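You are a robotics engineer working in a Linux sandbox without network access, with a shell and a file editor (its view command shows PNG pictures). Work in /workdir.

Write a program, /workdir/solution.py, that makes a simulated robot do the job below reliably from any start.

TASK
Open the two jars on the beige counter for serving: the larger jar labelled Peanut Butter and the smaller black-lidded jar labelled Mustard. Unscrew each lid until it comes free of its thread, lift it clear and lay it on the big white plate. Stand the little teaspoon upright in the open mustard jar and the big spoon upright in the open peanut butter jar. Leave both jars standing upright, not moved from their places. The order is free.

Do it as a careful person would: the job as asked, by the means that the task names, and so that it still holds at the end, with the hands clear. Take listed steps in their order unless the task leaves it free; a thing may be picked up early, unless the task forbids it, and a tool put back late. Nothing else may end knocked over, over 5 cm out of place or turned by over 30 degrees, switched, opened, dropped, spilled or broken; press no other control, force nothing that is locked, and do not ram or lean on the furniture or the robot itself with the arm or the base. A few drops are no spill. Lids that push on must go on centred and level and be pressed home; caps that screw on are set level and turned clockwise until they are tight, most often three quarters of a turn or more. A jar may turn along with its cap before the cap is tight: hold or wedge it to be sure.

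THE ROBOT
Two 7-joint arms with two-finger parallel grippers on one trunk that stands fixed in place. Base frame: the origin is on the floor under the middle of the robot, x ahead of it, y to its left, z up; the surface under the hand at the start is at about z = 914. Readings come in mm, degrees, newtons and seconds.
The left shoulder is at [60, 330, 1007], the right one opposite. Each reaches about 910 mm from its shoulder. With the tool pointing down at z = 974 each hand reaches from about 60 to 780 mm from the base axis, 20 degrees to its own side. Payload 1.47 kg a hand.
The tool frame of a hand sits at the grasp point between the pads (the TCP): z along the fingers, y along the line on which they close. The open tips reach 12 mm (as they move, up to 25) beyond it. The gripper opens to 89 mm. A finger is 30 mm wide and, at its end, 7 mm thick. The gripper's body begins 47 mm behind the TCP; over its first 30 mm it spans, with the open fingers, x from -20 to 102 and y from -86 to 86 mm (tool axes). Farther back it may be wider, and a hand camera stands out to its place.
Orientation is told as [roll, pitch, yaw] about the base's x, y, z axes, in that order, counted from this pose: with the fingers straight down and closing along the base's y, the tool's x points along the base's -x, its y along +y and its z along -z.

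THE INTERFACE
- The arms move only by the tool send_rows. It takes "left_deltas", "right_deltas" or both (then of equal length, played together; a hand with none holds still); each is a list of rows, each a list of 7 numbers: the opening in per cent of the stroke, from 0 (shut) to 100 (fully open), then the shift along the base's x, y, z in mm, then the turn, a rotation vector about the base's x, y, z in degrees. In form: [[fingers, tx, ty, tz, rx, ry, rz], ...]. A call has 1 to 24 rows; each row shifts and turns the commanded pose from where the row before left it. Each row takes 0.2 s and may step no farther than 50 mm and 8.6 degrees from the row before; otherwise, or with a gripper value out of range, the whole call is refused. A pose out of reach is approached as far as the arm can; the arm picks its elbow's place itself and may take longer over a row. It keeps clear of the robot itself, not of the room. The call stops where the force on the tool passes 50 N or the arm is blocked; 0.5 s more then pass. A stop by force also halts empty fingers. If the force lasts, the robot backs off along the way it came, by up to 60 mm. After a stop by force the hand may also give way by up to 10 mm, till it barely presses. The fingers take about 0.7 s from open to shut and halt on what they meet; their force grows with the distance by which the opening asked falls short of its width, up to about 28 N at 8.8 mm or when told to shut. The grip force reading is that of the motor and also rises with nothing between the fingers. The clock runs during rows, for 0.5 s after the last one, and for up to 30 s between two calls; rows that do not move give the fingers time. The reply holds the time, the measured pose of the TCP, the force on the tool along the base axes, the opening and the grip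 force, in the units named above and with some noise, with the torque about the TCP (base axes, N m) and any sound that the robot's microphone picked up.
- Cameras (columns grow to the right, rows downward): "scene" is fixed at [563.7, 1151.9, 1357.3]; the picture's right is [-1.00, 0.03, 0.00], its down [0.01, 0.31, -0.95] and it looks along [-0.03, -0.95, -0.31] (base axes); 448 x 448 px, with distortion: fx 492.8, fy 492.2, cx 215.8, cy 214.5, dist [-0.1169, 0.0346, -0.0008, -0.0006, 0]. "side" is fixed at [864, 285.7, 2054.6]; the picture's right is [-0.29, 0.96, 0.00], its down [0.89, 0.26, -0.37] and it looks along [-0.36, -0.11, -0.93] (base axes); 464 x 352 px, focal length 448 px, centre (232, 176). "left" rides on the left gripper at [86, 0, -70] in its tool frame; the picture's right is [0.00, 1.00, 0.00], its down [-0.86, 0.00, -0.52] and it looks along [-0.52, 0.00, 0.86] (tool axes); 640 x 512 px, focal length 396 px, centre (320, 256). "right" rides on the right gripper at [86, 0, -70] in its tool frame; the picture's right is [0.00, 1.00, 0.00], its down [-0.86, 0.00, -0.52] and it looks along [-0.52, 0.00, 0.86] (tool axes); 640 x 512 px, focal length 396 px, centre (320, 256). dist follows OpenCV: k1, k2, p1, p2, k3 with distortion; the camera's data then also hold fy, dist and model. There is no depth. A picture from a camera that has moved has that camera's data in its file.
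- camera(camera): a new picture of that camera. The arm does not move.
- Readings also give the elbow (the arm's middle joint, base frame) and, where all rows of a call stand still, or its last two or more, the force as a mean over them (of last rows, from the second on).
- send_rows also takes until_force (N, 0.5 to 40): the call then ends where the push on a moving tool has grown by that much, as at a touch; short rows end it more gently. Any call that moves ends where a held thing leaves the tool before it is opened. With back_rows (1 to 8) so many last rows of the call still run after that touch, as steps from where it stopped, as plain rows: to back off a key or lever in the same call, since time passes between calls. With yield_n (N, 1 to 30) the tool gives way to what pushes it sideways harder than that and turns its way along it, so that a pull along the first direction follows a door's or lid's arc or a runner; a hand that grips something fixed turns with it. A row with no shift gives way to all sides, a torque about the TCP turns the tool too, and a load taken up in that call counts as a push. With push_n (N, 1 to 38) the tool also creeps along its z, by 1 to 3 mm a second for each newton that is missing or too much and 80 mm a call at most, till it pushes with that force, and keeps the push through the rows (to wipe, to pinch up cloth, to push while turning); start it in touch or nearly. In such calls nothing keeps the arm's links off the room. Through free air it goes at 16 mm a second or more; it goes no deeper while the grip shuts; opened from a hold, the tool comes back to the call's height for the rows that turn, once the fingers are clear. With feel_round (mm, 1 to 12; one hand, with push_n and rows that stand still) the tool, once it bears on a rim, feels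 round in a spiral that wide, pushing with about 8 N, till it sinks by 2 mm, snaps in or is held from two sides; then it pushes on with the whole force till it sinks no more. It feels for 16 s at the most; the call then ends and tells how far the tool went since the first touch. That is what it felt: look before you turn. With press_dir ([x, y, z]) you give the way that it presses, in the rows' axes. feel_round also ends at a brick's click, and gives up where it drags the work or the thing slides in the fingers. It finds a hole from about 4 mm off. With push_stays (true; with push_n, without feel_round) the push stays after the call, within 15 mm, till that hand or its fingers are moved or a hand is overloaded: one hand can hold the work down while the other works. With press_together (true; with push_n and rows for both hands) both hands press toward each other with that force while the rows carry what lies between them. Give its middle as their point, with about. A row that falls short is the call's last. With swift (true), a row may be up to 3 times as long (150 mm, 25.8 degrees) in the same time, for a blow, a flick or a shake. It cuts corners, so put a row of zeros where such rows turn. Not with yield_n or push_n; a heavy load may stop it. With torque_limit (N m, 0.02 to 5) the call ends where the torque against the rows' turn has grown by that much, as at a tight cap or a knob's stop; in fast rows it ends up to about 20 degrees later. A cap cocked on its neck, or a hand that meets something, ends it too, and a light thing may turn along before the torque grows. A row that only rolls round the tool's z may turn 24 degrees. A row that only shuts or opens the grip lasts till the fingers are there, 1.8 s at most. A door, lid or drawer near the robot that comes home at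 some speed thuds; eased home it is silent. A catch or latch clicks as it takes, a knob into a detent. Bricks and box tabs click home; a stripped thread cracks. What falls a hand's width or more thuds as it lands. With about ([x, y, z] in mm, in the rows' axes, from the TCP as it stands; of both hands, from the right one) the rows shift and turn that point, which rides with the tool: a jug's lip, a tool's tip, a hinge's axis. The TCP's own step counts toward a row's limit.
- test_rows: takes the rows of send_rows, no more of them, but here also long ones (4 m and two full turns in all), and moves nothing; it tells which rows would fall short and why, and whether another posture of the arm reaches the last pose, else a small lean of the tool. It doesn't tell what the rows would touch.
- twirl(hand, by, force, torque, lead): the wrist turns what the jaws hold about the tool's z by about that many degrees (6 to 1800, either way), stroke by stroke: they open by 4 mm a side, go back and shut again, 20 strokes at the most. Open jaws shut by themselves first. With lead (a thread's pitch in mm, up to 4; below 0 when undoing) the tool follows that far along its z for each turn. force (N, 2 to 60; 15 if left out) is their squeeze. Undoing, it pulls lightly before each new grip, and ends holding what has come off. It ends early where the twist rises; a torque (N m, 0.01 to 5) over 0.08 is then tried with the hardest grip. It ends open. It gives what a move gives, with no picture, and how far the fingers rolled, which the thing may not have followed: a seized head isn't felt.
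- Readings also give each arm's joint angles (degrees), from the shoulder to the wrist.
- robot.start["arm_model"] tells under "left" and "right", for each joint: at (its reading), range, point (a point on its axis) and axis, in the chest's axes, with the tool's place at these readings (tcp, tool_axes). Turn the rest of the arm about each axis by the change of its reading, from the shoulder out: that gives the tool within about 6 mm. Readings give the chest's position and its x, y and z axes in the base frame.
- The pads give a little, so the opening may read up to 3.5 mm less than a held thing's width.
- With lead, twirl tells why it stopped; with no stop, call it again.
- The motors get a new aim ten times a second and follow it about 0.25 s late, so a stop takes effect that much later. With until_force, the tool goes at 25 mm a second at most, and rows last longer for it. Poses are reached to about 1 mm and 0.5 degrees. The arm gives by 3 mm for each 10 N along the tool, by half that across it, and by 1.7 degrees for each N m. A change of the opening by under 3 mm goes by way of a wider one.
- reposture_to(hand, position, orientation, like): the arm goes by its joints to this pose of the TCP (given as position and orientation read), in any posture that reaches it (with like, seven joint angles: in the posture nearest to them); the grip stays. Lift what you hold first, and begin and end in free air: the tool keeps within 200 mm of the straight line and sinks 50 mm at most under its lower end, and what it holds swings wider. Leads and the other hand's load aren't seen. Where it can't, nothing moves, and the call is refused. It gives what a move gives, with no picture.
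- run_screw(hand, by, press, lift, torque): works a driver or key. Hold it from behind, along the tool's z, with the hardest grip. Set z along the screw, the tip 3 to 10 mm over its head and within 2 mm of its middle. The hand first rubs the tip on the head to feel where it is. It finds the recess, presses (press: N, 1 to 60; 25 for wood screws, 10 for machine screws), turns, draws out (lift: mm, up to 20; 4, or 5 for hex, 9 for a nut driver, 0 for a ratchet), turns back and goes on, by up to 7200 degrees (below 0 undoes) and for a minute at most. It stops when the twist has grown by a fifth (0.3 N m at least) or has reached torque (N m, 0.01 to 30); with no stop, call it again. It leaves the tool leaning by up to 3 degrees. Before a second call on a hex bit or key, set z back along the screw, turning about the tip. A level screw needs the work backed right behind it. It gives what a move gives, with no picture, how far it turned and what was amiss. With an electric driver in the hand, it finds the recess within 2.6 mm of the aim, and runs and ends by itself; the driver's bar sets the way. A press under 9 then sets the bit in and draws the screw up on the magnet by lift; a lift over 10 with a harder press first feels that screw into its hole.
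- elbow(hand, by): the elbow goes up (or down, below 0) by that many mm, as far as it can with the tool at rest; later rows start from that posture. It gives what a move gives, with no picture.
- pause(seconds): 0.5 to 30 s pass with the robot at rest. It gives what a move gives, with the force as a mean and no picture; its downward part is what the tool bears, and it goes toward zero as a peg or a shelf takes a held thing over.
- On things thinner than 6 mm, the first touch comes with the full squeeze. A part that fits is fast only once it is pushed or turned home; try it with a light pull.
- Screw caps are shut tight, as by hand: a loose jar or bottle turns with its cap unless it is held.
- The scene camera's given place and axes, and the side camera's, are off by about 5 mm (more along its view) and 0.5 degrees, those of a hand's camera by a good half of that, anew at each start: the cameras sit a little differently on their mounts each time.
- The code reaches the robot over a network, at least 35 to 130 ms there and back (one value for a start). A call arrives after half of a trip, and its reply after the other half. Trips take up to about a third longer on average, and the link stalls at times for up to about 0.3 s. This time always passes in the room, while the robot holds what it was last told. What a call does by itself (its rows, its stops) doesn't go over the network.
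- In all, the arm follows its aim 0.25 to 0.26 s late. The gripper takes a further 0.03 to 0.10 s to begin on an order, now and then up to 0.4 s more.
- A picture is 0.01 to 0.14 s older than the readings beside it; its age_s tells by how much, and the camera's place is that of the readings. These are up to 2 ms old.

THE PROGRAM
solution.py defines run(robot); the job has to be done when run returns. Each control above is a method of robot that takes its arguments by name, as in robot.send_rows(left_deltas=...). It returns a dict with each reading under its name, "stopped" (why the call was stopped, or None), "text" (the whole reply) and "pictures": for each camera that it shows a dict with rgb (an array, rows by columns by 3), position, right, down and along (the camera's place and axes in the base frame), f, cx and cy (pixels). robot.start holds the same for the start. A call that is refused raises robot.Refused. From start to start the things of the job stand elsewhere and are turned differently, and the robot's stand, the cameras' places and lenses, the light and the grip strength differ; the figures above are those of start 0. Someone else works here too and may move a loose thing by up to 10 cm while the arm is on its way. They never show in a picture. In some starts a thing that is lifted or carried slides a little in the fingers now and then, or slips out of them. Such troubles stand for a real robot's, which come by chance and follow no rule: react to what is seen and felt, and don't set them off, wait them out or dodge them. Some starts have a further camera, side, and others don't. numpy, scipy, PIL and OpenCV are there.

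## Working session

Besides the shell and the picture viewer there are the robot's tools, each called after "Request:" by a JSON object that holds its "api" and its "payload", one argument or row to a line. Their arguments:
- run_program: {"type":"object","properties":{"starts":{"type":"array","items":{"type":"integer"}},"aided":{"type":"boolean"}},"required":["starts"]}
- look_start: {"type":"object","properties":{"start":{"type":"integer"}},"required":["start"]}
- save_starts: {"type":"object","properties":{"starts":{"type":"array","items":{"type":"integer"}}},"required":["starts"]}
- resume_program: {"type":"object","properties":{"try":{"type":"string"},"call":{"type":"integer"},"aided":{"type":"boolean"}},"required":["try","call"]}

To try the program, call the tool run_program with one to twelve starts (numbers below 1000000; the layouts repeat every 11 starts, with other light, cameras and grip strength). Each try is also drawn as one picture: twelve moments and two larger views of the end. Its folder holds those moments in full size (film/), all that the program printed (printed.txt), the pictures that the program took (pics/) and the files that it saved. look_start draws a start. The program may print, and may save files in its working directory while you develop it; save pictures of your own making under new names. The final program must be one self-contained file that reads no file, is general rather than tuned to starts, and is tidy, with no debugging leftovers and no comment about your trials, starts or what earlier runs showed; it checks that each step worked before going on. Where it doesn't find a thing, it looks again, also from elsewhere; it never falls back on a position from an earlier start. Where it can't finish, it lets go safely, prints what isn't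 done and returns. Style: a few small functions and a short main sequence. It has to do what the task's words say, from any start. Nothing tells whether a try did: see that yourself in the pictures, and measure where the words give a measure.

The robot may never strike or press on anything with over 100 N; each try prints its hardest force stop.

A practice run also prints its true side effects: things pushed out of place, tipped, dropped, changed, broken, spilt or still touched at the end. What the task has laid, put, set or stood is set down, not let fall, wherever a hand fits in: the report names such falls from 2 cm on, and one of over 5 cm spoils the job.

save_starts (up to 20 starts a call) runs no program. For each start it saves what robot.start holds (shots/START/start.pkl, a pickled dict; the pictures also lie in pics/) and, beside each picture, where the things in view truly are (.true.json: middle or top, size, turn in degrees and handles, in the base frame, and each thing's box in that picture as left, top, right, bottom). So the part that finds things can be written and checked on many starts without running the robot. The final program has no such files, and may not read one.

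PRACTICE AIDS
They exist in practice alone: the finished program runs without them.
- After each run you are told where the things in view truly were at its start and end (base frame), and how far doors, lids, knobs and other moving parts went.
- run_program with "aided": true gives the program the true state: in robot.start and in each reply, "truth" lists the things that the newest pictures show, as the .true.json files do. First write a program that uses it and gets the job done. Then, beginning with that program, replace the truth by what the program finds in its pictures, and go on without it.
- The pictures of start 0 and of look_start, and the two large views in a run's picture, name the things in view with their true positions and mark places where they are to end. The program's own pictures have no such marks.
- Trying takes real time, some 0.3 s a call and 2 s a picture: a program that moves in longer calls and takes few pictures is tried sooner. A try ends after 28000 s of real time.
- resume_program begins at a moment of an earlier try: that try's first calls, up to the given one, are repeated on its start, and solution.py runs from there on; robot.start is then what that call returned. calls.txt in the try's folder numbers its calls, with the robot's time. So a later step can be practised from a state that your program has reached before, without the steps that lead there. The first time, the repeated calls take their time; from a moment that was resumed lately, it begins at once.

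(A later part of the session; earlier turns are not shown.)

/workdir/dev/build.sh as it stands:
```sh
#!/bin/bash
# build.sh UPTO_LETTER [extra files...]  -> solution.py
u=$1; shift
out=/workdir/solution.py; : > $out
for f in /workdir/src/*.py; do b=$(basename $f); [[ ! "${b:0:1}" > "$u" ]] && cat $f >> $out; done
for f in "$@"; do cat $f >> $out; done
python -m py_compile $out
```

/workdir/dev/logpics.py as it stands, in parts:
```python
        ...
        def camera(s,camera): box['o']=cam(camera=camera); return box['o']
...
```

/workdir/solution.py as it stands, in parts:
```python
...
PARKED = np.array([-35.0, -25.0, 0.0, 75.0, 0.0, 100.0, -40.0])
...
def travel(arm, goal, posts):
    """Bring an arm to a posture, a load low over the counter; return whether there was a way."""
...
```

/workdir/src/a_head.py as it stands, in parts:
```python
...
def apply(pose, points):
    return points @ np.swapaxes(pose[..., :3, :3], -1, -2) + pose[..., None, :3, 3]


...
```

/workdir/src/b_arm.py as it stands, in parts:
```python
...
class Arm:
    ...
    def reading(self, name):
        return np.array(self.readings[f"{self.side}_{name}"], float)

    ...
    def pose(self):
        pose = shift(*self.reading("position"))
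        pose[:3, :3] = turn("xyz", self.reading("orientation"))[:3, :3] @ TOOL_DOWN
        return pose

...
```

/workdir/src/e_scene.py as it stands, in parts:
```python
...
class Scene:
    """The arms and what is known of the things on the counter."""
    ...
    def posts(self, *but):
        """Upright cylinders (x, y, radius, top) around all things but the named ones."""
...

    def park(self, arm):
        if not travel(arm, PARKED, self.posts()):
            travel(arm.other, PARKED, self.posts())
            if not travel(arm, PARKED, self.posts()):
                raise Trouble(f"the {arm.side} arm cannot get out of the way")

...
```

```bash
cd /workdir; python - <<'E'
p='src/e_scene.py'; s=open(p).read()
s=s.replace('''    def park(self, arm):
        if not travel(arm, PARKED, self.posts()):
''','''    def park(self, arm):
        """Bring an arm out of the way; the other goes first only where nothing else helps."""
        if not any(travel(arm, PARKED, self.posts()) for _ in range(4)):
''')
open(p,'w').write(s)
E
dev/build.sh g; awk 'length>100' solution.py; cp solution.py bak/solution_047.py; rm -rf bak/src_047; cp -r src bak/src_047; grep -c "practice\|truth" solution.py; wc -l solution.py
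```

```text
0
1478 solution.py
```

Request:
{"api": "run_program", "payload": {
  "starts": [200,201,202,203,204,205,206,207,208,209,210]
}}

```text
start 200: the program ran to its end; ended at 434 s after 219 calls; force stops 0; side effects: none; picture: runs/047_start200/film.png
truly, at the start (base frame, mm): peanut butter jar middle [351.0, -162.0, 969.0], turned 34.0 degrees; dinner plate middle [751.0, 63.0, 926.0], turned 77.0 degrees; mustard jar middle [392.0, -295.0, 957.0], turned 21.0 degrees; teaspoon middle [630.0, -485.0, 921.0], turned 171.0 degrees; spoon middle [536.0, 195.0, 923.0], turned 104.0 degrees; lid middle [351.0, -162.0, 1017.0], turned 34.0 degrees; lid middle [392.0, -295.0, 997.0], turned 21.0 degrees
truly, at the end (base frame, mm): peanut butter jar middle [351.0, -162.0, 969.0], turned 34.0 degrees; dinner plate middle [751.0, 62.0, 926.0], turned 77.0 degrees; mustard jar middle [390.0, -294.0, 957.0], turned 21.0 degrees; teaspoon middle [385.0, -282.0, 984.0], turned -80.0 degrees; spoon middle [337.0, -187.0, 1011.0], turned 59.0 degrees
The job is done.

start 201: the program ran to its end; ended at 457 s after 236 calls; force stops 0; side effects: none; picture: runs/047_start201/film.png
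truly, at the start (base frame, mm): peanut butter jar middle [547.0, 302.0, 969.0], turned -29.0 degrees; dinner plate middle [797.0, 179.0, 926.0], turned 81.0 degrees; mustard jar middle [642.0, -176.0, 957.0], turned -12.0 degrees; teaspoon middle [419.0, -318.0, 921.0], turned 35.0 degrees; spoon middle [517.0, 549.0, 923.0], turned 10.0 degrees; lid middle [547.0, 302.0, 1017.0], turned -29.0 degrees; lid middle [642.0, -176.0, 997.0], turned -12.0 degrees
truly, at the end (base frame, mm): peanut butter jar middle [547.0, 302.0, 969.0], turned -29.0 degrees; dinner plate middle [797.0, 179.0, 926.0], turned 81.0 degrees; mustard jar middle [642.0, -175.0, 957.0], turned -12.0 degrees; teaspoon middle [649.0, -189.0, 987.0], turned 125.0 degrees; spoon middle [547.0, 332.0, 1012.0], turned -98.0 degrees
truly, parts that move: towel drawer slides from 0 (shut) to 380 (open) mm: 0 at the start, 0 to 0 on the way, 0 at the end; utensil drawer slides from 0 (shut) to 380 (open) mm: 0 at the start, 0 to 0 on the way, 0 at the end
The job is done.

start 202: the program ran to its end; ended at 400 s after 208 calls; force stops 0; side effects: none; picture: runs/047_start202/film.png
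truly, at the start (base frame, mm): peanut butter jar middle [564.0, 266.0, 969.0], turned -27.0 degrees; dinner plate middle [879.0, 240.0, 926.0], turned 161.0 degrees; mustard jar middle [533.0, 101.0, 957.0], turned -16.0 degrees; teaspoon middle [573.0, -97.0, 921.0], turned 12.0 degrees; spoon middle [521.0, 456.0, 923.0], turned -90.0 degrees; lid middle [564.0, 266.0, 1017.0], turned -27.0 degrees; lid middle [533.0, 101.0, 997.0], turned -16.0 degrees
truly, at the end (base frame, mm): peanut butter jar middle [565.0, 266.0, 969.0], turned -27.0 degrees; dinner plate middle [879.0, 240.0, 926.0], turned 161.0 degrees; mustard jar middle [534.0, 102.0, 957.0], turned -16.0 degrees; teaspoon middle [544.0, 112.0, 986.0], turned -137.0 degrees; spoon middle [581.0, 242.0, 1011.0], turned 120.0 degrees
truly, parts that move: utensil drawer slides from 0 (shut) to 380 (open) mm: 0 at the start, 0 to 0 on the way, 0 at the end; cutlery drawer slides from 0 (shut) to 380 (open) mm: 0 at the start, 0 to 0 on the way, 0 at the end; towel drawer slides from 0 (shut) to 380 (open) mm: 0 at the start, 0 to 0 on the way, 0 at the end
The job is done.

start 203: the program ran to its end; ended at 458 s after 243 calls; force stops 0; side effects: none; picture: runs/047_start203/film.png
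truly, at the start (base frame, mm): peanut butter jar middle [531.0, 279.0, 969.0], turned 26.0 degrees; dinner plate middle [629.0, 58.0, 926.0], turned 178.0 degrees; mustard jar middle [455.0, -295.0, 957.0], turned -136.0 degrees; teaspoon middle [618.0, -211.0, 921.0], turned 37.0 degrees; spoon middle [772.0, 266.0, 923.0], turned -168.0 degrees; lid middle [455.0, -295.0, 997.0], turned -136.0 degrees; lid middle [531.0, 279.0, 1017.0], turned 26.0 degrees
truly, at the end (base frame, mm): peanut butter jar middle [531.0, 278.0, 969.0], turned 26.0 degrees; dinner plate middle [629.0, 58.0, 926.0], turned 178.0 degrees; mustard jar middle [454.0, -293.0, 957.0], turned -137.0 degrees; teaspoon middle [458.0, -308.0, 986.0], turned 98.0 degrees; spoon middle [534.0, 293.0, 1000.0], turned -101.0 degrees
truly, parts that move: utensil drawer slides from 0 (shut) to 380 (open) mm: 0 at the start, 0 to 0 on the way, 0 at the end
The job is done.

start 204: the program ran to its end; ended at 426 s after 222 calls; force stops 0; side effects: none; picture: runs/047_start204/film.png
truly, at the start (base frame, mm): peanut butter jar middle [511.0, 193.0, 969.0], turned -5.0 degrees; dinner plate middle [728.0, 90.0, 926.0], turned 173.0 degrees; mustard jar middle [452.0, -124.0, 957.0], turned -133.0 degrees; teaspoon middle [708.0, -306.0, 921.0], turned 76.0 degrees; spoon middle [555.0, 311.0, 923.0], turned -18.0 degrees; lid middle [452.0, -124.0, 997.0], turned -133.0 degrees; lid middle [511.0, 193.0, 1017.0], turned -5.0 degrees
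truly, at the end (base frame, mm): peanut butter jar middle [511.0, 192.0, 969.0], turned -4.0 degrees; dinner plate middle [728.0, 90.0, 926.0], turned 173.0 degrees; mustard jar middle [452.0, -122.0, 957.0], turned -133.0 degrees; teaspoon middle [460.0, -135.0, 987.0], turned 118.0 degrees; spoon middle [525.0, 217.0, 1011.0], turned -120.0 degrees
The job is done.

start 205: the program ran to its end; ended at 546 s after 281 calls; force stops 0; side effects: none; picture: runs/047_start205/film.png
truly, at the start (base frame, mm): peanut butter jar middle [399.0, 120.0, 969.0], turned 19.0 degrees; dinner plate middle [759.0, 125.0, 926.0], turned 85.0 degrees; mustard jar middle [385.0, -58.0, 957.0], turned 2.0 degrees; teaspoon middle [572.0, -247.0, 921.0], turned -25.0 degrees; spoon middle [788.0, 434.0, 923.0], turned 14.0 degrees; lid middle [399.0, 120.0, 1017.0], turned 19.0 degrees; lid middle [385.0, -58.0, 997.0], turned 2.0 degrees
truly, at the end (base frame, mm): peanut butter jar middle [398.0, 121.0, 969.0], turned 19.0 degrees; dinner plate middle [759.0, 125.0, 926.0], turned 85.0 degrees; mustard jar middle [382.0, -56.0, 957.0], turned 3.0 degrees; teaspoon middle [394.0, -61.0, 985.0], turned 152.0 degrees; spoon middle [423.0, 137.0, 1012.0], turned -149.0 degrees
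Trouble: the left arm was stopped: stopped (right hand): the held thing left the tool; the commanded pose is now the measured one
The job is done.

start 206: the program ran to its end; ended at 555 s after 277 calls; force stops 0; side effects: none; picture: runs/047_start206/film.png
truly, at the start (base frame, mm): peanut butter jar middle [601.0, -205.0, 969.0], turned -135.0 degrees; dinner plate middle [681.0, 91.0, 926.0], turned 8.0 degrees; mustard jar middle [473.0, -172.0, 957.0], turned -168.0 degrees; teaspoon middle [446.0, -499.0, 921.0], turned 150.0 degrees; spoon middle [611.0, 340.0, 923.0], turned -24.0 degrees; lid middle [473.0, -172.0, 997.0], turned -168.0 degrees; lid middle [601.0, -205.0, 1017.0], turned -135.0 degrees
truly, at the end (base frame, mm): peanut butter jar middle [601.0, -206.0, 969.0], turned -135.0 degrees; dinner plate middle [681.0, 91.0, 926.0], turned 8.0 degrees; mustard jar middle [473.0, -174.0, 957.0], turned -168.0 degrees; teaspoon middle [481.0, -181.0, 982.0], turned 106.0 degrees; spoon middle [608.0, -178.0, 1011.0], turned -107.0 degrees
Trouble: the right hand has no proper hold of the teaspoon
The job is done.

start 207: the program ran to its end; ended at 643 s after 326 calls; force stops 0; side effects: none; picture: runs/047_start207/film.png
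truly, at the start (base frame, mm): peanut butter jar middle [377.0, 4.0, 969.0], turned 139.0 degrees; dinner plate middle [822.0, 30.0, 926.0], turned -90.0 degrees; mustard jar middle [585.0, -318.0, 957.0], turned 150.0 degrees; teaspoon middle [685.0, -426.0, 921.0], turned 16.0 degrees; spoon middle [522.0, 292.0, 923.0], turned -129.0 degrees; lid middle [377.0, 4.0, 1017.0], turned 139.0 degrees
truly, at the end (base frame, mm): peanut butter jar middle [378.0, 5.0, 969.0], turned 140.0 degrees; dinner plate middle [822.0, 30.0, 926.0], turned -90.0 degrees; mustard jar middle [584.0, -317.0, 957.0], turned 154.0 degrees; teaspoon middle [590.0, -331.0, 986.0], turned 79.0 degrees; spoon middle [406.0, 12.0, 1012.0], turned -168.0 degrees
Trouble: the right hand did not get through: stopped in row 7 (right hand): the held thing left the tool; the commanded pose is now the measured one
Trouble: the right hand did not get through: stopped in row 7 (right hand): the held thing left the tool; the commanded pose is now the measured one
Trouble: the left hand has no proper hold of the big spoon
The job is done.

start 208: the program ran to its end; ended at 1560 s after 707 calls; force stops 0; side effects: none; picture: runs/047_start208/film.png
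truly, at the start (base frame, mm): peanut butter jar middle [486.0, 204.0, 969.0], turned -17.0 degrees; dinner plate middle [807.0, -20.0, 926.0], turned -90.0 degrees; mustard jar middle [367.0, -151.0, 957.0], turned -129.0 degrees; teaspoon middle [732.0, -381.0, 921.0], turned 168.0 degrees; spoon middle [640.0, 327.0, 923.0], turned 54.0 degrees; lid middle [367.0, -151.0, 997.0], turned -129.0 degrees; lid middle [486.0, 204.0, 1017.0], turned -17.0 degrees
truly, at the end (base frame, mm): peanut butter jar middle [485.0, 204.0, 969.0], turned -17.0 degrees; dinner plate middle [807.0, -20.0, 926.0], turned -90.0 degrees; mustard jar middle [378.0, -146.0, 957.0], turned -107.0 degrees; teaspoon middle [401.0, -191.0, 970.0], turned -58.0 degrees; spoon middle [640.0, 327.0, 923.0], turned 54.0 degrees
Trouble: the right arm was stopped: stopped (right hand): the held thing left the tool; the commanded pose is now the measured one
Trouble: the right hand did not get through: stopped in row 7 (right hand): the held thing left the tool; the commanded pose is now the measured one
Trouble: the right hand met something on its way
Trouble: the right arm was stopped: stopped (right hand): the held thing left the tool; the commanded pose is now the measured one
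Trouble: the big spoon is not where it was taken to be
Trouble: the big spoon is not where it was taken to be
Trouble: the big spoon is not where it was taken to be
Trouble: the big spoon is not where it was taken to be
Trouble: the big spoon is not where it was taken to be
Trouble: the big spoon is not where it was taken to be
Trouble: the big spoon is not where it was taken to be
Trouble: the big spoon is not where it was taken to be
Trouble: the big spoon is not where it was taken to be
Trouble: the big spoon is not where it was taken to be
Trouble: the big spoon is not where it was taken to be
Trouble: the big spoon is not where it was taken to be
Not done: the big spoon does not stand in the peanut butter jar

start 209: the program ran to its end; ended at 421 s after 216 calls; force stops 0; side effects: none; picture: runs/047_start209/film.png
truly, at the start (base frame, mm): peanut butter jar middle [521.0, 149.0, 969.0], turned -130.0 degrees; dinner plate middle [736.0, 91.0, 926.0], turned 0.0 degrees; mustard jar middle [407.0, -148.0, 957.0], turned 129.0 degrees; teaspoon middle [487.0, -46.0, 921.0], turned 21.0 degrees; spoon middle [629.0, 481.0, 923.0], turned 67.0 degrees; lid middle [407.0, -148.0, 997.0], turned 129.0 degrees; lid middle [521.0, 149.0, 1017.0], turned -130.0 degrees
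truly, at the end (base frame, mm): peanut butter jar middle [522.0, 150.0, 969.0], turned -126.0 degrees; dinner plate middle [736.0, 91.0, 926.0], turned 0.0 degrees; mustard jar middle [407.0, -146.0, 957.0], turned 129.0 degrees; teaspoon middle [420.0, -151.0, 985.0], turned 160.0 degrees; spoon middle [515.0, 122.0, 1011.0], turned 77.0 degrees
truly, parts that move: utensil drawer slides from 0 (shut) to 380 (open) mm: 0 at the start, 0 to 0 on the way, 0 at the end; towel drawer slides from 0 (shut) to 380 (open) mm: 0 at the start, 0 to 0 on the way, 0 at the end; cutlery drawer slides from 0 (shut) to 380 (open) mm: 0 at the start, 0 to 0 on the way, 0 at the end
The job is done.

start 210: the program ran to its end; ended at 444 s after 242 calls; force stops 0; side effects: none; picture: runs/047_start210/film.png
truly, at the start (base frame, mm): peanut butter jar middle [651.0, 298.0, 969.0], turned 156.0 degrees; dinner plate middle [689.0, 30.0, 926.0], turned -110.0 degrees; mustard jar middle [423.0, -221.0, 957.0], turned 7.0 degrees; teaspoon middle [565.0, -275.0, 921.0], turned 46.0 degrees; spoon middle [801.0, 497.0, 923.0], turned -90.0 degrees; lid middle [423.0, -221.0, 997.0], turned 6.0 degrees
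truly, at the end (base frame, mm): peanut butter jar middle [651.0, 299.0, 969.0], turned 157.0 degrees; dinner plate middle [689.0, 30.0, 926.0], turned -109.0 degrees; mustard jar middle [424.0, -219.0, 957.0], turned 6.0 degrees; teaspoon middle [428.0, -234.0, 987.0], turned 104.0 degrees; spoon middle [659.0, 324.0, 1011.0], turned -102.0 degrees
truly, parts that move: utensil drawer slides from 0 (shut) to 380 (open) mm: 0 at the start, 0 to 0 on the way, 0 at the end; cutlery drawer slides from 0 (shut) to 380 (open) mm: 0 at the start, 0 to 0 on the way, 0 at the end
The job is done.
```

```bash
cd /workdir; ls runs/047_start208 runs/047_start208/film; ls runs/047_start208/pics | wc -l; cat dev/sheet.py
```

```text
runs/047_start208:
calls.txt
film
film.png
pics
printed.txt
solution.py

runs/047_start208/film:
00_0s.png
01_69s.png
02_105s.png
03_148s.png
04_210s.png
05_304s.png
06_402s.png
07_596s.png
08_890s.png
09_1140s.png
10_1332s.png
11_1560s.png
332
import sys,glob,cv2,numpy as np,json
# sheet.py RUN first last [scale] : hand pictures that aren't survey views
run,a,b=sys.argv[1],int(sys.argv[2]),int(sys.argv[3]); k=float(sys.argv[4]) if len(sys.argv)>4 else .6
ims=[]
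for f in sorted(glob.glob(f'/workdir/runs/{run}/pics/*.png')):
    n=f.split('/')[-1][:-4]; i=int(n.split('_')[0])
    j=json.load(open(f[:-4]+'.json'))
    if a<=i<=b and i>0 and j['position'][2]<1290:
        im=cv2.resize(cv2.imread(f),None,fx=k,fy=k,interpolation=cv2.INTER_AREA); cv2.putText(im,n,(4,18),0,.6,(0,0,255),2); ims.append(im)
c=int(1920//ims[0].shape[1])
while len(ims)%c: ims.append(ims[0]*0)
cv2.imwrite('/tmp/m.png',np.vstack([np.hstack(ims[i:i+c]) for i in range(0,len(ims),c)]))
```

View /workdir/runs/047_start208/film.png

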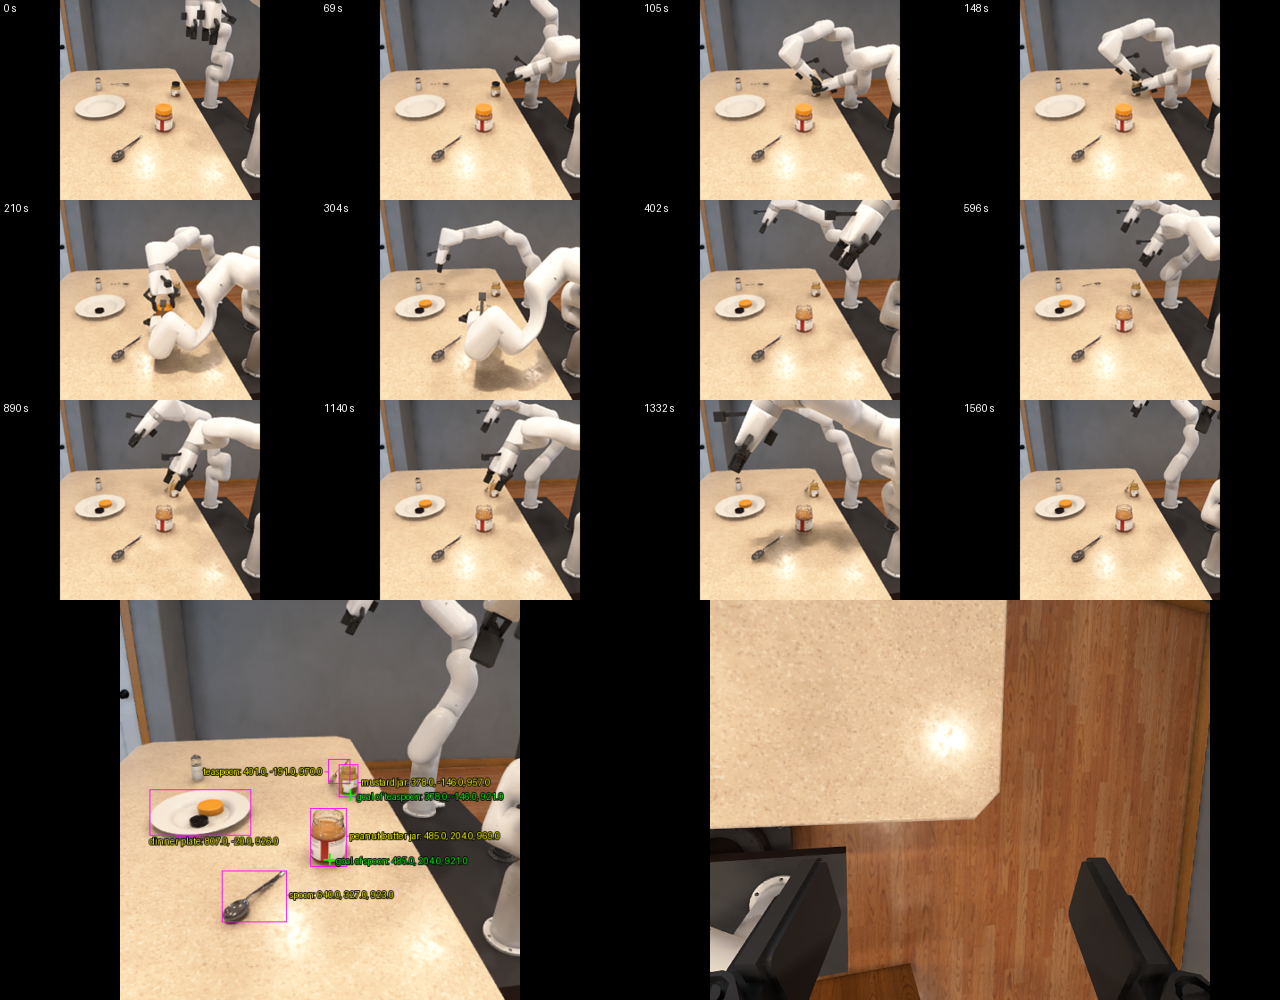

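View /workdir/runs/047_start203/film.png

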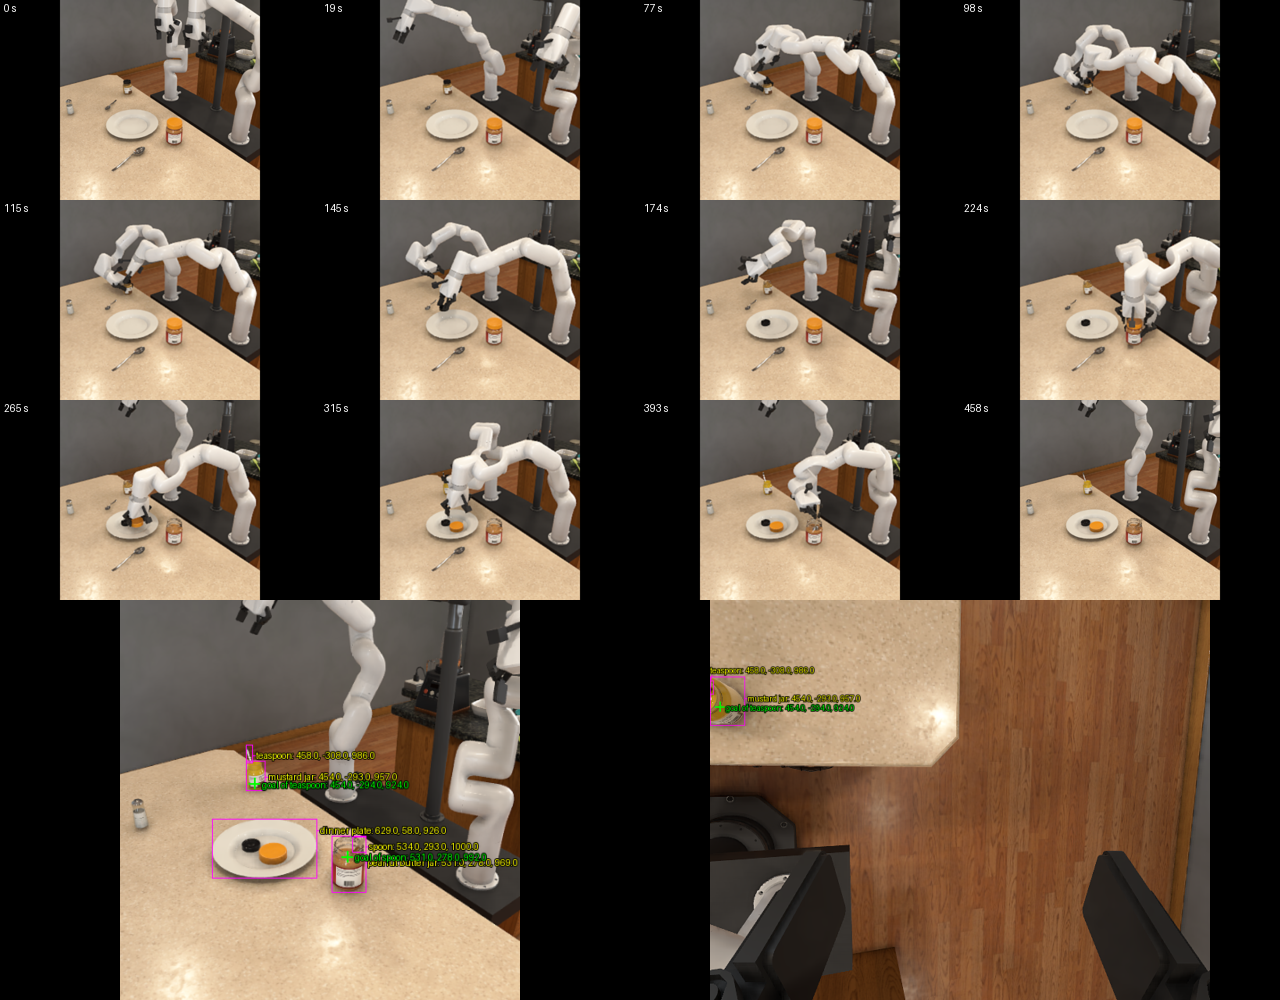

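```bash
cd /workdir; python dev/sheet.py 047_start208 0 75 .5; cp /tmp/m.png /tmp/m1.png; python dev/sheet.py 047_start203 0 99 .5; cp /tmp/m.png /tmp/m2.png; grep -n camera runs/047_start208/calls.txt | awk '{print NR": "$0}' | sed -n 1,75p | awk '{printf "%s %s %s | ", $1,$2,$3}'; ls runs/047_start208/pics | head -20
```

```text
1: 7:7 8.6 | 2: 12:12 15.3 | 3: 15:15 19.0 | 4: 18:18 22.7 | 5: 21:21 27.1 | 6: 24:24 30.6 | 7: 31:31 74.2 | 8: 36:36 82.7 | 9: 83:83 168.1 | 10: 90:90 177.3 | 11: 94:94 188.6 | 12: 99:99 196.9 | 13: 137:137 262.3 | 14: 144:144 272.0 | 15: 148:148 278.0 | 16: 152:152 291.7 | 17: 165:165 310.8 | 18: 169:169 315.0 | 19: 172:172 318.5 | 20: 175:175 322.2 | 21: 178:178 326.2 | 22: 181:181 329.5 | 23: 184:184 362.9 | 24: 189:189 377.2 | 25: 201:201 393.9 | 26: 205:205 399.6 | 27: 208:208 403.2 | 28: 211:211 406.8 | 29: 214:214 411.7 | 30: 217:217 415.1 | 31: 220:220 448.5 | 32: 223:223 452.0 | 33: 226:226 455.3 | 34: 229:229 459.4 | 35: 232:232 462.3 | 36: 235:235 465.1 | 37: 238:238 469.4 | 38: 241:241 473.6 | 39: 245:245 509.4 | 40: 248:248 521.6 | 41: 265:265 546.4 | 42: 269:269 551.2 | 43: 272:272 555.5 | 44: 275:275 558.8 | 45: 278:278 562.4 | 46: 281:281 565.0 | 47: 284:284 597.5 | 48: 289:289 607.2 | 49: 304:304 630.2 | 50: 308:308 636.1 | 51: 311:311 639.5 | 52: 314:314 642.9 | 53: 317:317 646.9 | 54: 320:320 650.2 | 55: 333:333 704.6 | 56: 338:338 712.8 | 57: 343:343 725.0 | 58: 363:363 759.8 | 59: 366:366 764.3 | 60: 369:369 771.5 | 61: 374:374 778.1 | 62: 379:379 785.0 | 63: 382:382 788.5 | 64: 385:385 792.1 | 65: 388:388 796.0 | 66: 391:391 798.6 | 67: 394:394 828.7 | 68: 397:397 835.9 | 69: 402:402 842.5 | 70: 405:405 845.8 | 71: 408:408 849.3 | 72: 411:411 853.0 | 73: 414:414 856.6 | 74: 417:417 860.0 | 75: 420:420 890.9 | 000_left.json
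000_left.png
000_right.json
000_right.png
000_scene.json
000_scene.png
000_side.json
000_side.png
009_left.json
009_left.png
016_right.json
016_right.png
020_left.json
020_left.png
023_right.json
023_right.png
027_right.json
027_right.png
030_right.json
030_right.png
```

View /tmp/m1.png

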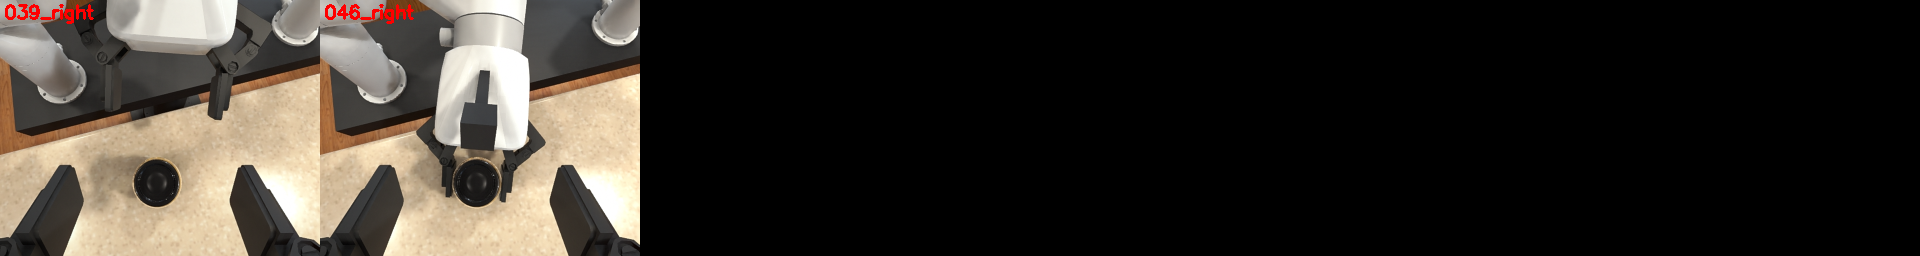

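View /tmp/m2.png

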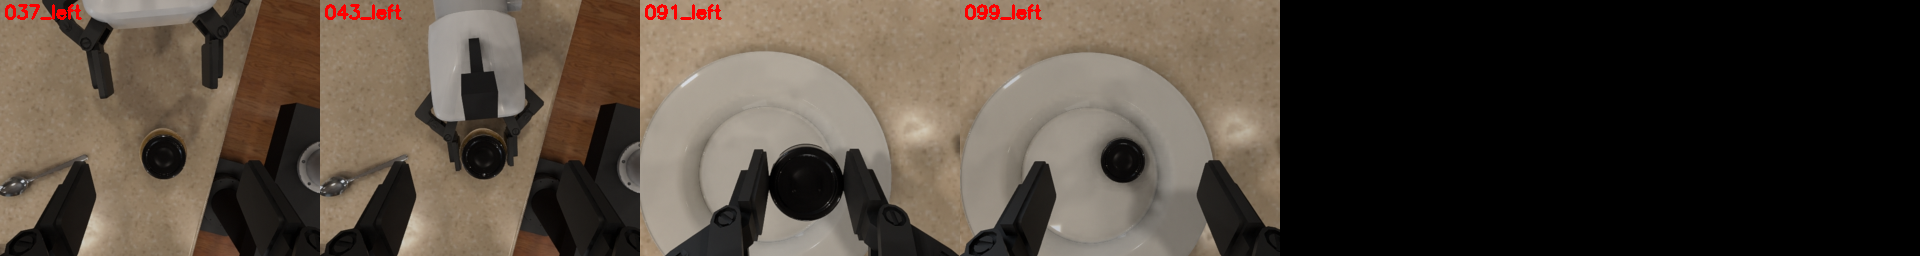

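```bash
cd /workdir; python dev/sheet.py 047_start208 170 520 .5; cp /tmp/m.png /tmp/m1.png; python dev/sheet.py 047_start203 200 999 .75; cp /tmp/m.png /tmp/m2.png; sed -n 318,380p runs/047_start208/calls.txt | awk '{printf "%s %s %s | ", $1,$2,$4}'
```

```text
318 649.1 reposture_to | 319 650.1 pause | 320 650.2 camera | 321 682.3 send_rows | 322 684.2 reposture_to | 323 685.8 send_rows | 324 686.8 pause | 325 688.8 send_rows | 326 694.1 send_rows | 327 694.9 send_rows | 328 696.4 send_rows | 329 698.7 reposture_to | 330 700.8 reposture_to | 331 703.5 reposture_to | 332 704.5 pause | 333 704.6 camera | 334 707.7 reposture_to | 335 710.4 reposture_to | 336 711.7 send_rows | 337 712.8 pause | 338 712.8 camera | 339 717.1 reposture_to | 340 719.8 reposture_to | 341 723.9 reposture_to | 342 725.0 pause | 343 725.0 camera | 344 726.5 send_rows | 345 727.8 send_rows | 346 729.0 pause | 347 731.5 send_rows | 348 732.5 send_rows | 349 733.4 send_rows | 350 735.4 send_rows | 351 737.8 reposture_to | 352 739.5 reposture_to | 353 740.2 send_rows | 354 741.3 pause | 355 746.6 send_rows | 356 751.6 send_rows | 357 753.9 send_rows | 358 754.9 send_rows | 359 755.8 send_rows | 360 757.6 send_rows | 361 758.8 send_rows | 362 759.8 pause | 363 759.8 camera | 364 763.2 reposture_to | 365 764.3 pause | 366 764.3 camera | 367 770.4 reposture_to | 368 771.5 pause | 369 771.5 camera | 370 772.9 pause | 371 774.0 pause | 372 777.0 reposture_to | 373 778.1 pause | 374 778.1 camera | 375 779.7 reposture_to | 376 781.8 reposture_to | 377 783.9 reposture_to | 378 784.9 pause | 379 785.0 camera | 380 787.4 reposture_to | 
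```

View /tmp/m1.png

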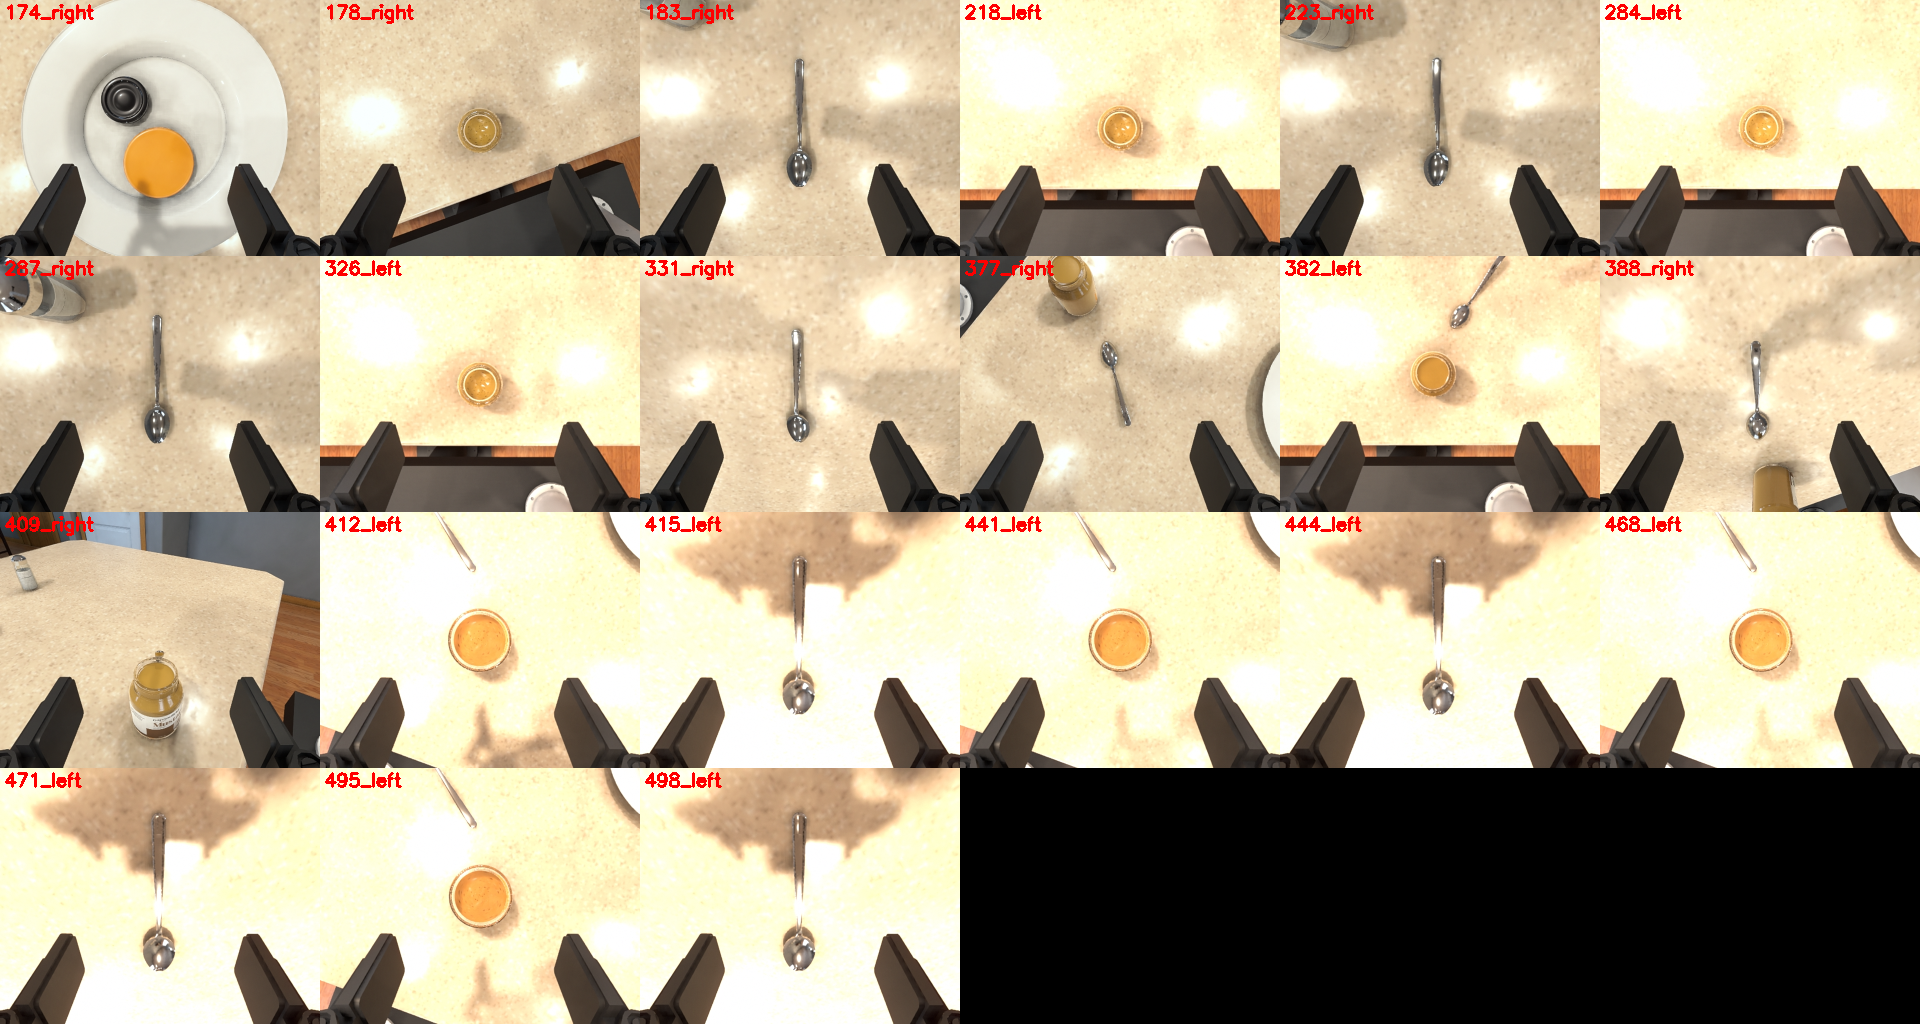

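View /tmp/m2.png

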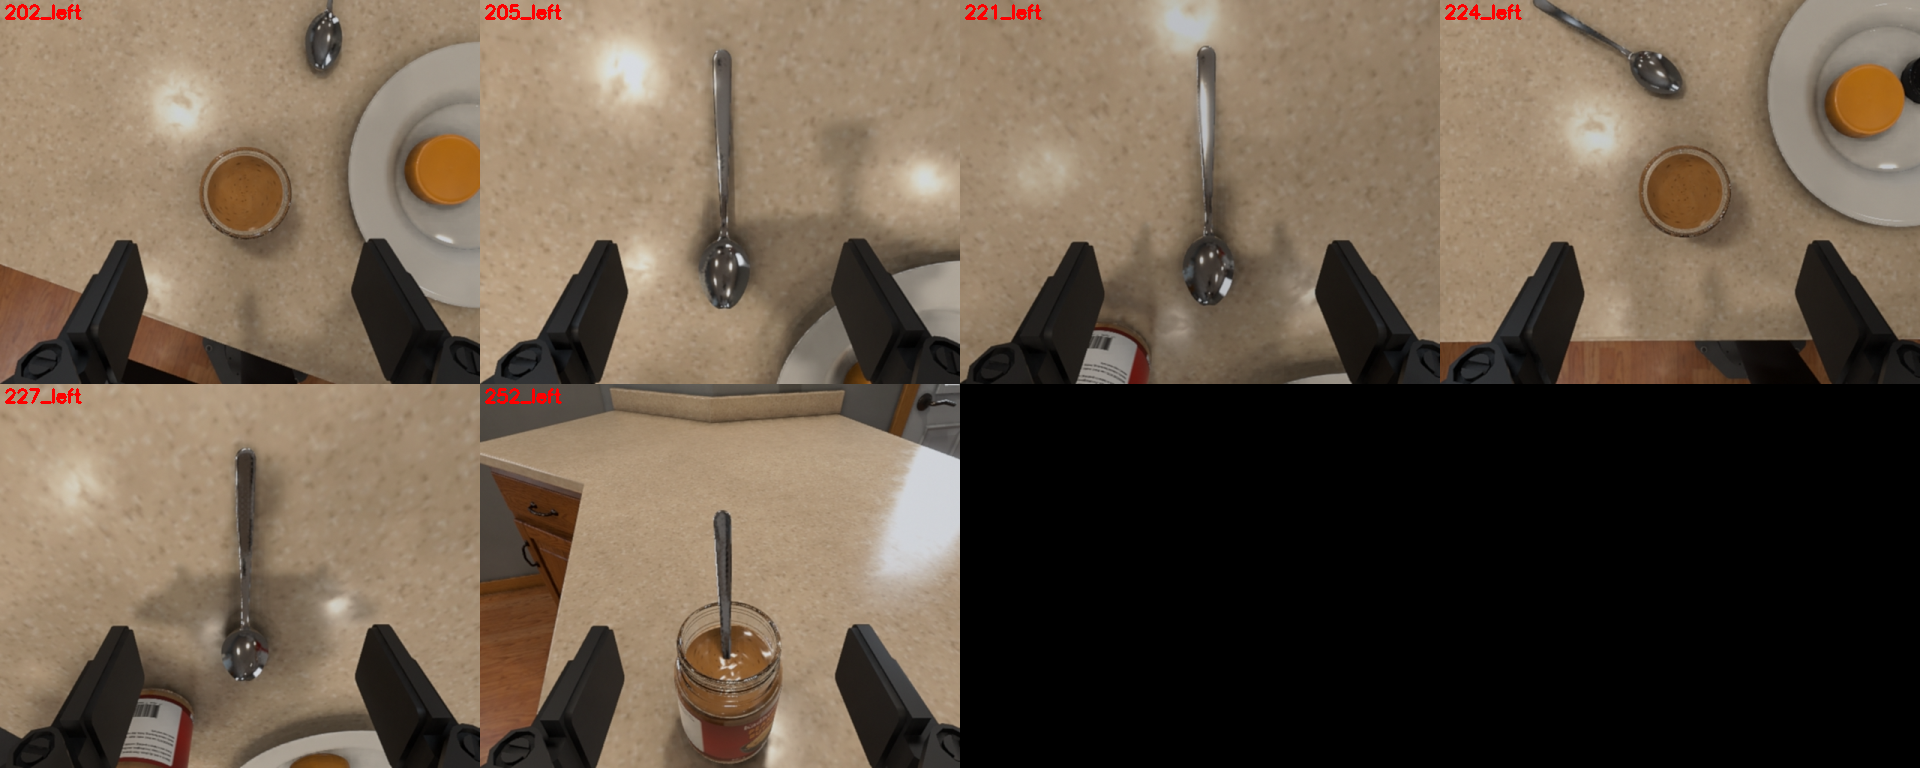

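```bash
cd /workdir; python - <<'E'
import cv2,numpy as np
d='runs/047_start208/pics/'
ims=[cv2.imread(d+n+'.png') for n in ('388_right','409_right','415_left')]
cv2.imwrite('/tmp/m.png',np.hstack(ims))
E
ls runs/047_start208/pics | sed -n 100,140p | tr '\n' ' '; cat runs/047_start208/pics/409_right.json; cat dev/load.py; cat dev/e5.py; cat dev/jarwatch.py; cat dev/st0.py | cut -c1-200
```

```text
322_left.png 326_left.json 326_left.png 331_right.json 331_right.png 347_left.json 347_left.png 351_right.json 351_right.png 354_left.json 354_left.png 357_right.json 357_right.png 360_left.json 360_left.png 363_left.json 363_left.png 377_right.json 377_right.png 382_left.json 382_left.png 388_right.json 388_right.png 409_right.json 409_right.png 412_left.json 412_left.png 415_left.json 415_left.png 420_left.json 420_left.png 425_right.json 425_right.png 428_left.json 428_left.png 431_right.json 431_right.png 434_right.json 434_right.png 437_right.json 437_right.png {"position": [310.1, -31.4, 1152.2], "right": [-0.868, -0.4967, 0.004], "down": [-0.3184, 0.5502, -0.772], "along": [0.3812, -0.6713, -0.6357], "f": 395.9, "cx": 320.0, "cy": 256.0, "age_s": 0.081}import glob,sys,pickle,json,types
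def load(upto='z'):
    src=''.join(open(f).read() for f in sorted(glob.glob('/workdir/src/*.py')) if f.split('/')[-1][0]<=upto)
    m=types.ModuleType('sol_mod'); sys.modules['sol_mod']=m
    import linecache; linecache.cache['sol_mod.py']=(len(src),None,src.splitlines(True),'sol_mod.py')
    exec(compile(src,'sol_mod.py','exec'),m.__dict__)
    return m
def truth(s):
    th={}
    for f in glob.glob(f'/workdir/shots/{s}/pics/*.true.json'):
        for t in json.load(open(f))['things']:
            n=t['name']
            if n=='lid': n='black lid' if t['size'][0]<60 else 'orange lid'
            th[n]=t
    return th


# ---- practice only: the spoons alone, the lids taken as laid
def run(robot):
    scene = Scene(robot)
    scene.laid |= {jar.lid for jar in JARS}
    for jar in JARS:
        pursue(scene, work_on_spoon, spoon_is_done, jar)
    print(not_done(scene))
    for jar in JARS:
        scene.standing.discard(jar.spoon)
        attempt(scene, look_into, jar)
    print(not_done(scene))
_is=is_standing
def is_standing(pictures,jar,place):
    r=_is(pictures,jar,place); print('   standing',len(LOG)-1,jar.name,r); return r
# ---- practice only: prints the jars' true places whenever they change
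_send3=Arm.send; _LAST={}
def _send4(self,rows,**k):
    s=_send3(self,rows,**k)
    for t in self.readings.get('truth',[]):
        if t['name'].endswith('jar'):
            now=np.array([*t['centre'],t['yaw'],t['tilt']]); old=_LAST.setdefault(t['name'],now)
            if np.abs(now-old).max()>1.5:
                _LAST[t['name']]=now; o=self.other
                print('   JAR',t['name'][:4],now,self.side,'rows',len(rows),np.sum(rows,0)[1:].round(1),'gap',self.gap,self.reading('finger_force'),'M',self.reading('moment'),'F',self.reading('wrist_force'),'| other gap',o.gap,o.reading('finger_force'),'M',o.reading('moment'),'F',o.reading('wrist_force'))
    return s
Arm.send=_send4
ST0={'arm_model': {'left': {'at': [54.41, -23.51, -9.83, 79.68, -4.68, 123.44, -137.21], 'range': [[-175.0, 175.0], [-116.0, 118.0], [-175.0, 175.0], [-3.0, 181.0], [-175.0, 175.0], [-95.0, 178.0], [-
```

View /tmp/m.png

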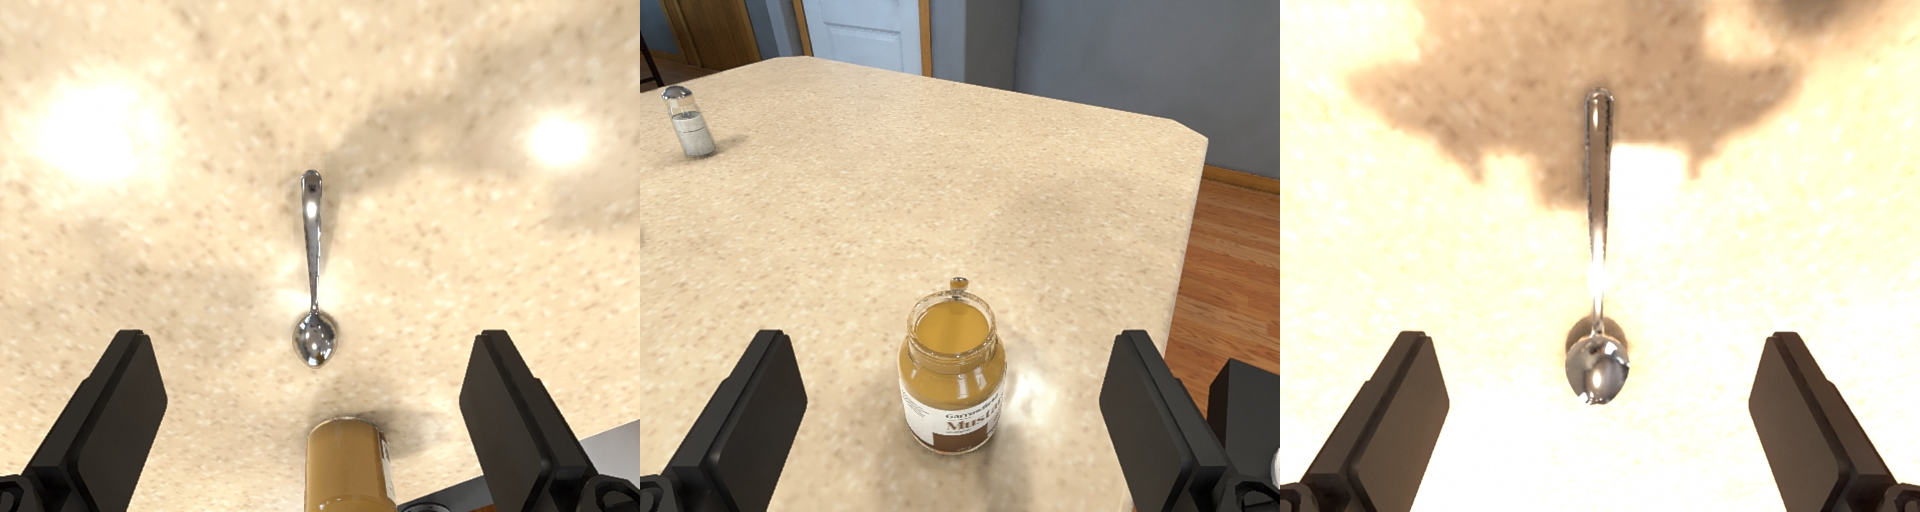

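```bash
cd /workdir; cat > dev/e9.py <<'E'


# ---- practice only: shows how the held spoon sits in the hand
def run(robot):
    scene = Scene(robot)
    np.set_printoptions(precision=1, suppress=True)
    for arm in scene.arms:
        print(arm.side, arm.pose.round(2).tolist(), arm.joints, arm.gap, arm.reading('finger_force'))
    for cam in ('right', 'left', 'scene'):
        o = robot.camera(camera=cam)
        for t in o.get('truth', []):
            if 'spoon' in t['name'] or 'mustard' in t['name']:
                print(cam, t, apply(np.linalg.inv(scene.arms[1].pose), np.array([t['centre']])))
E
dev/build.sh g dev/logpics.py dev/trace.py dev/st0.py dev/e9.py
```

```text
(no output)
```

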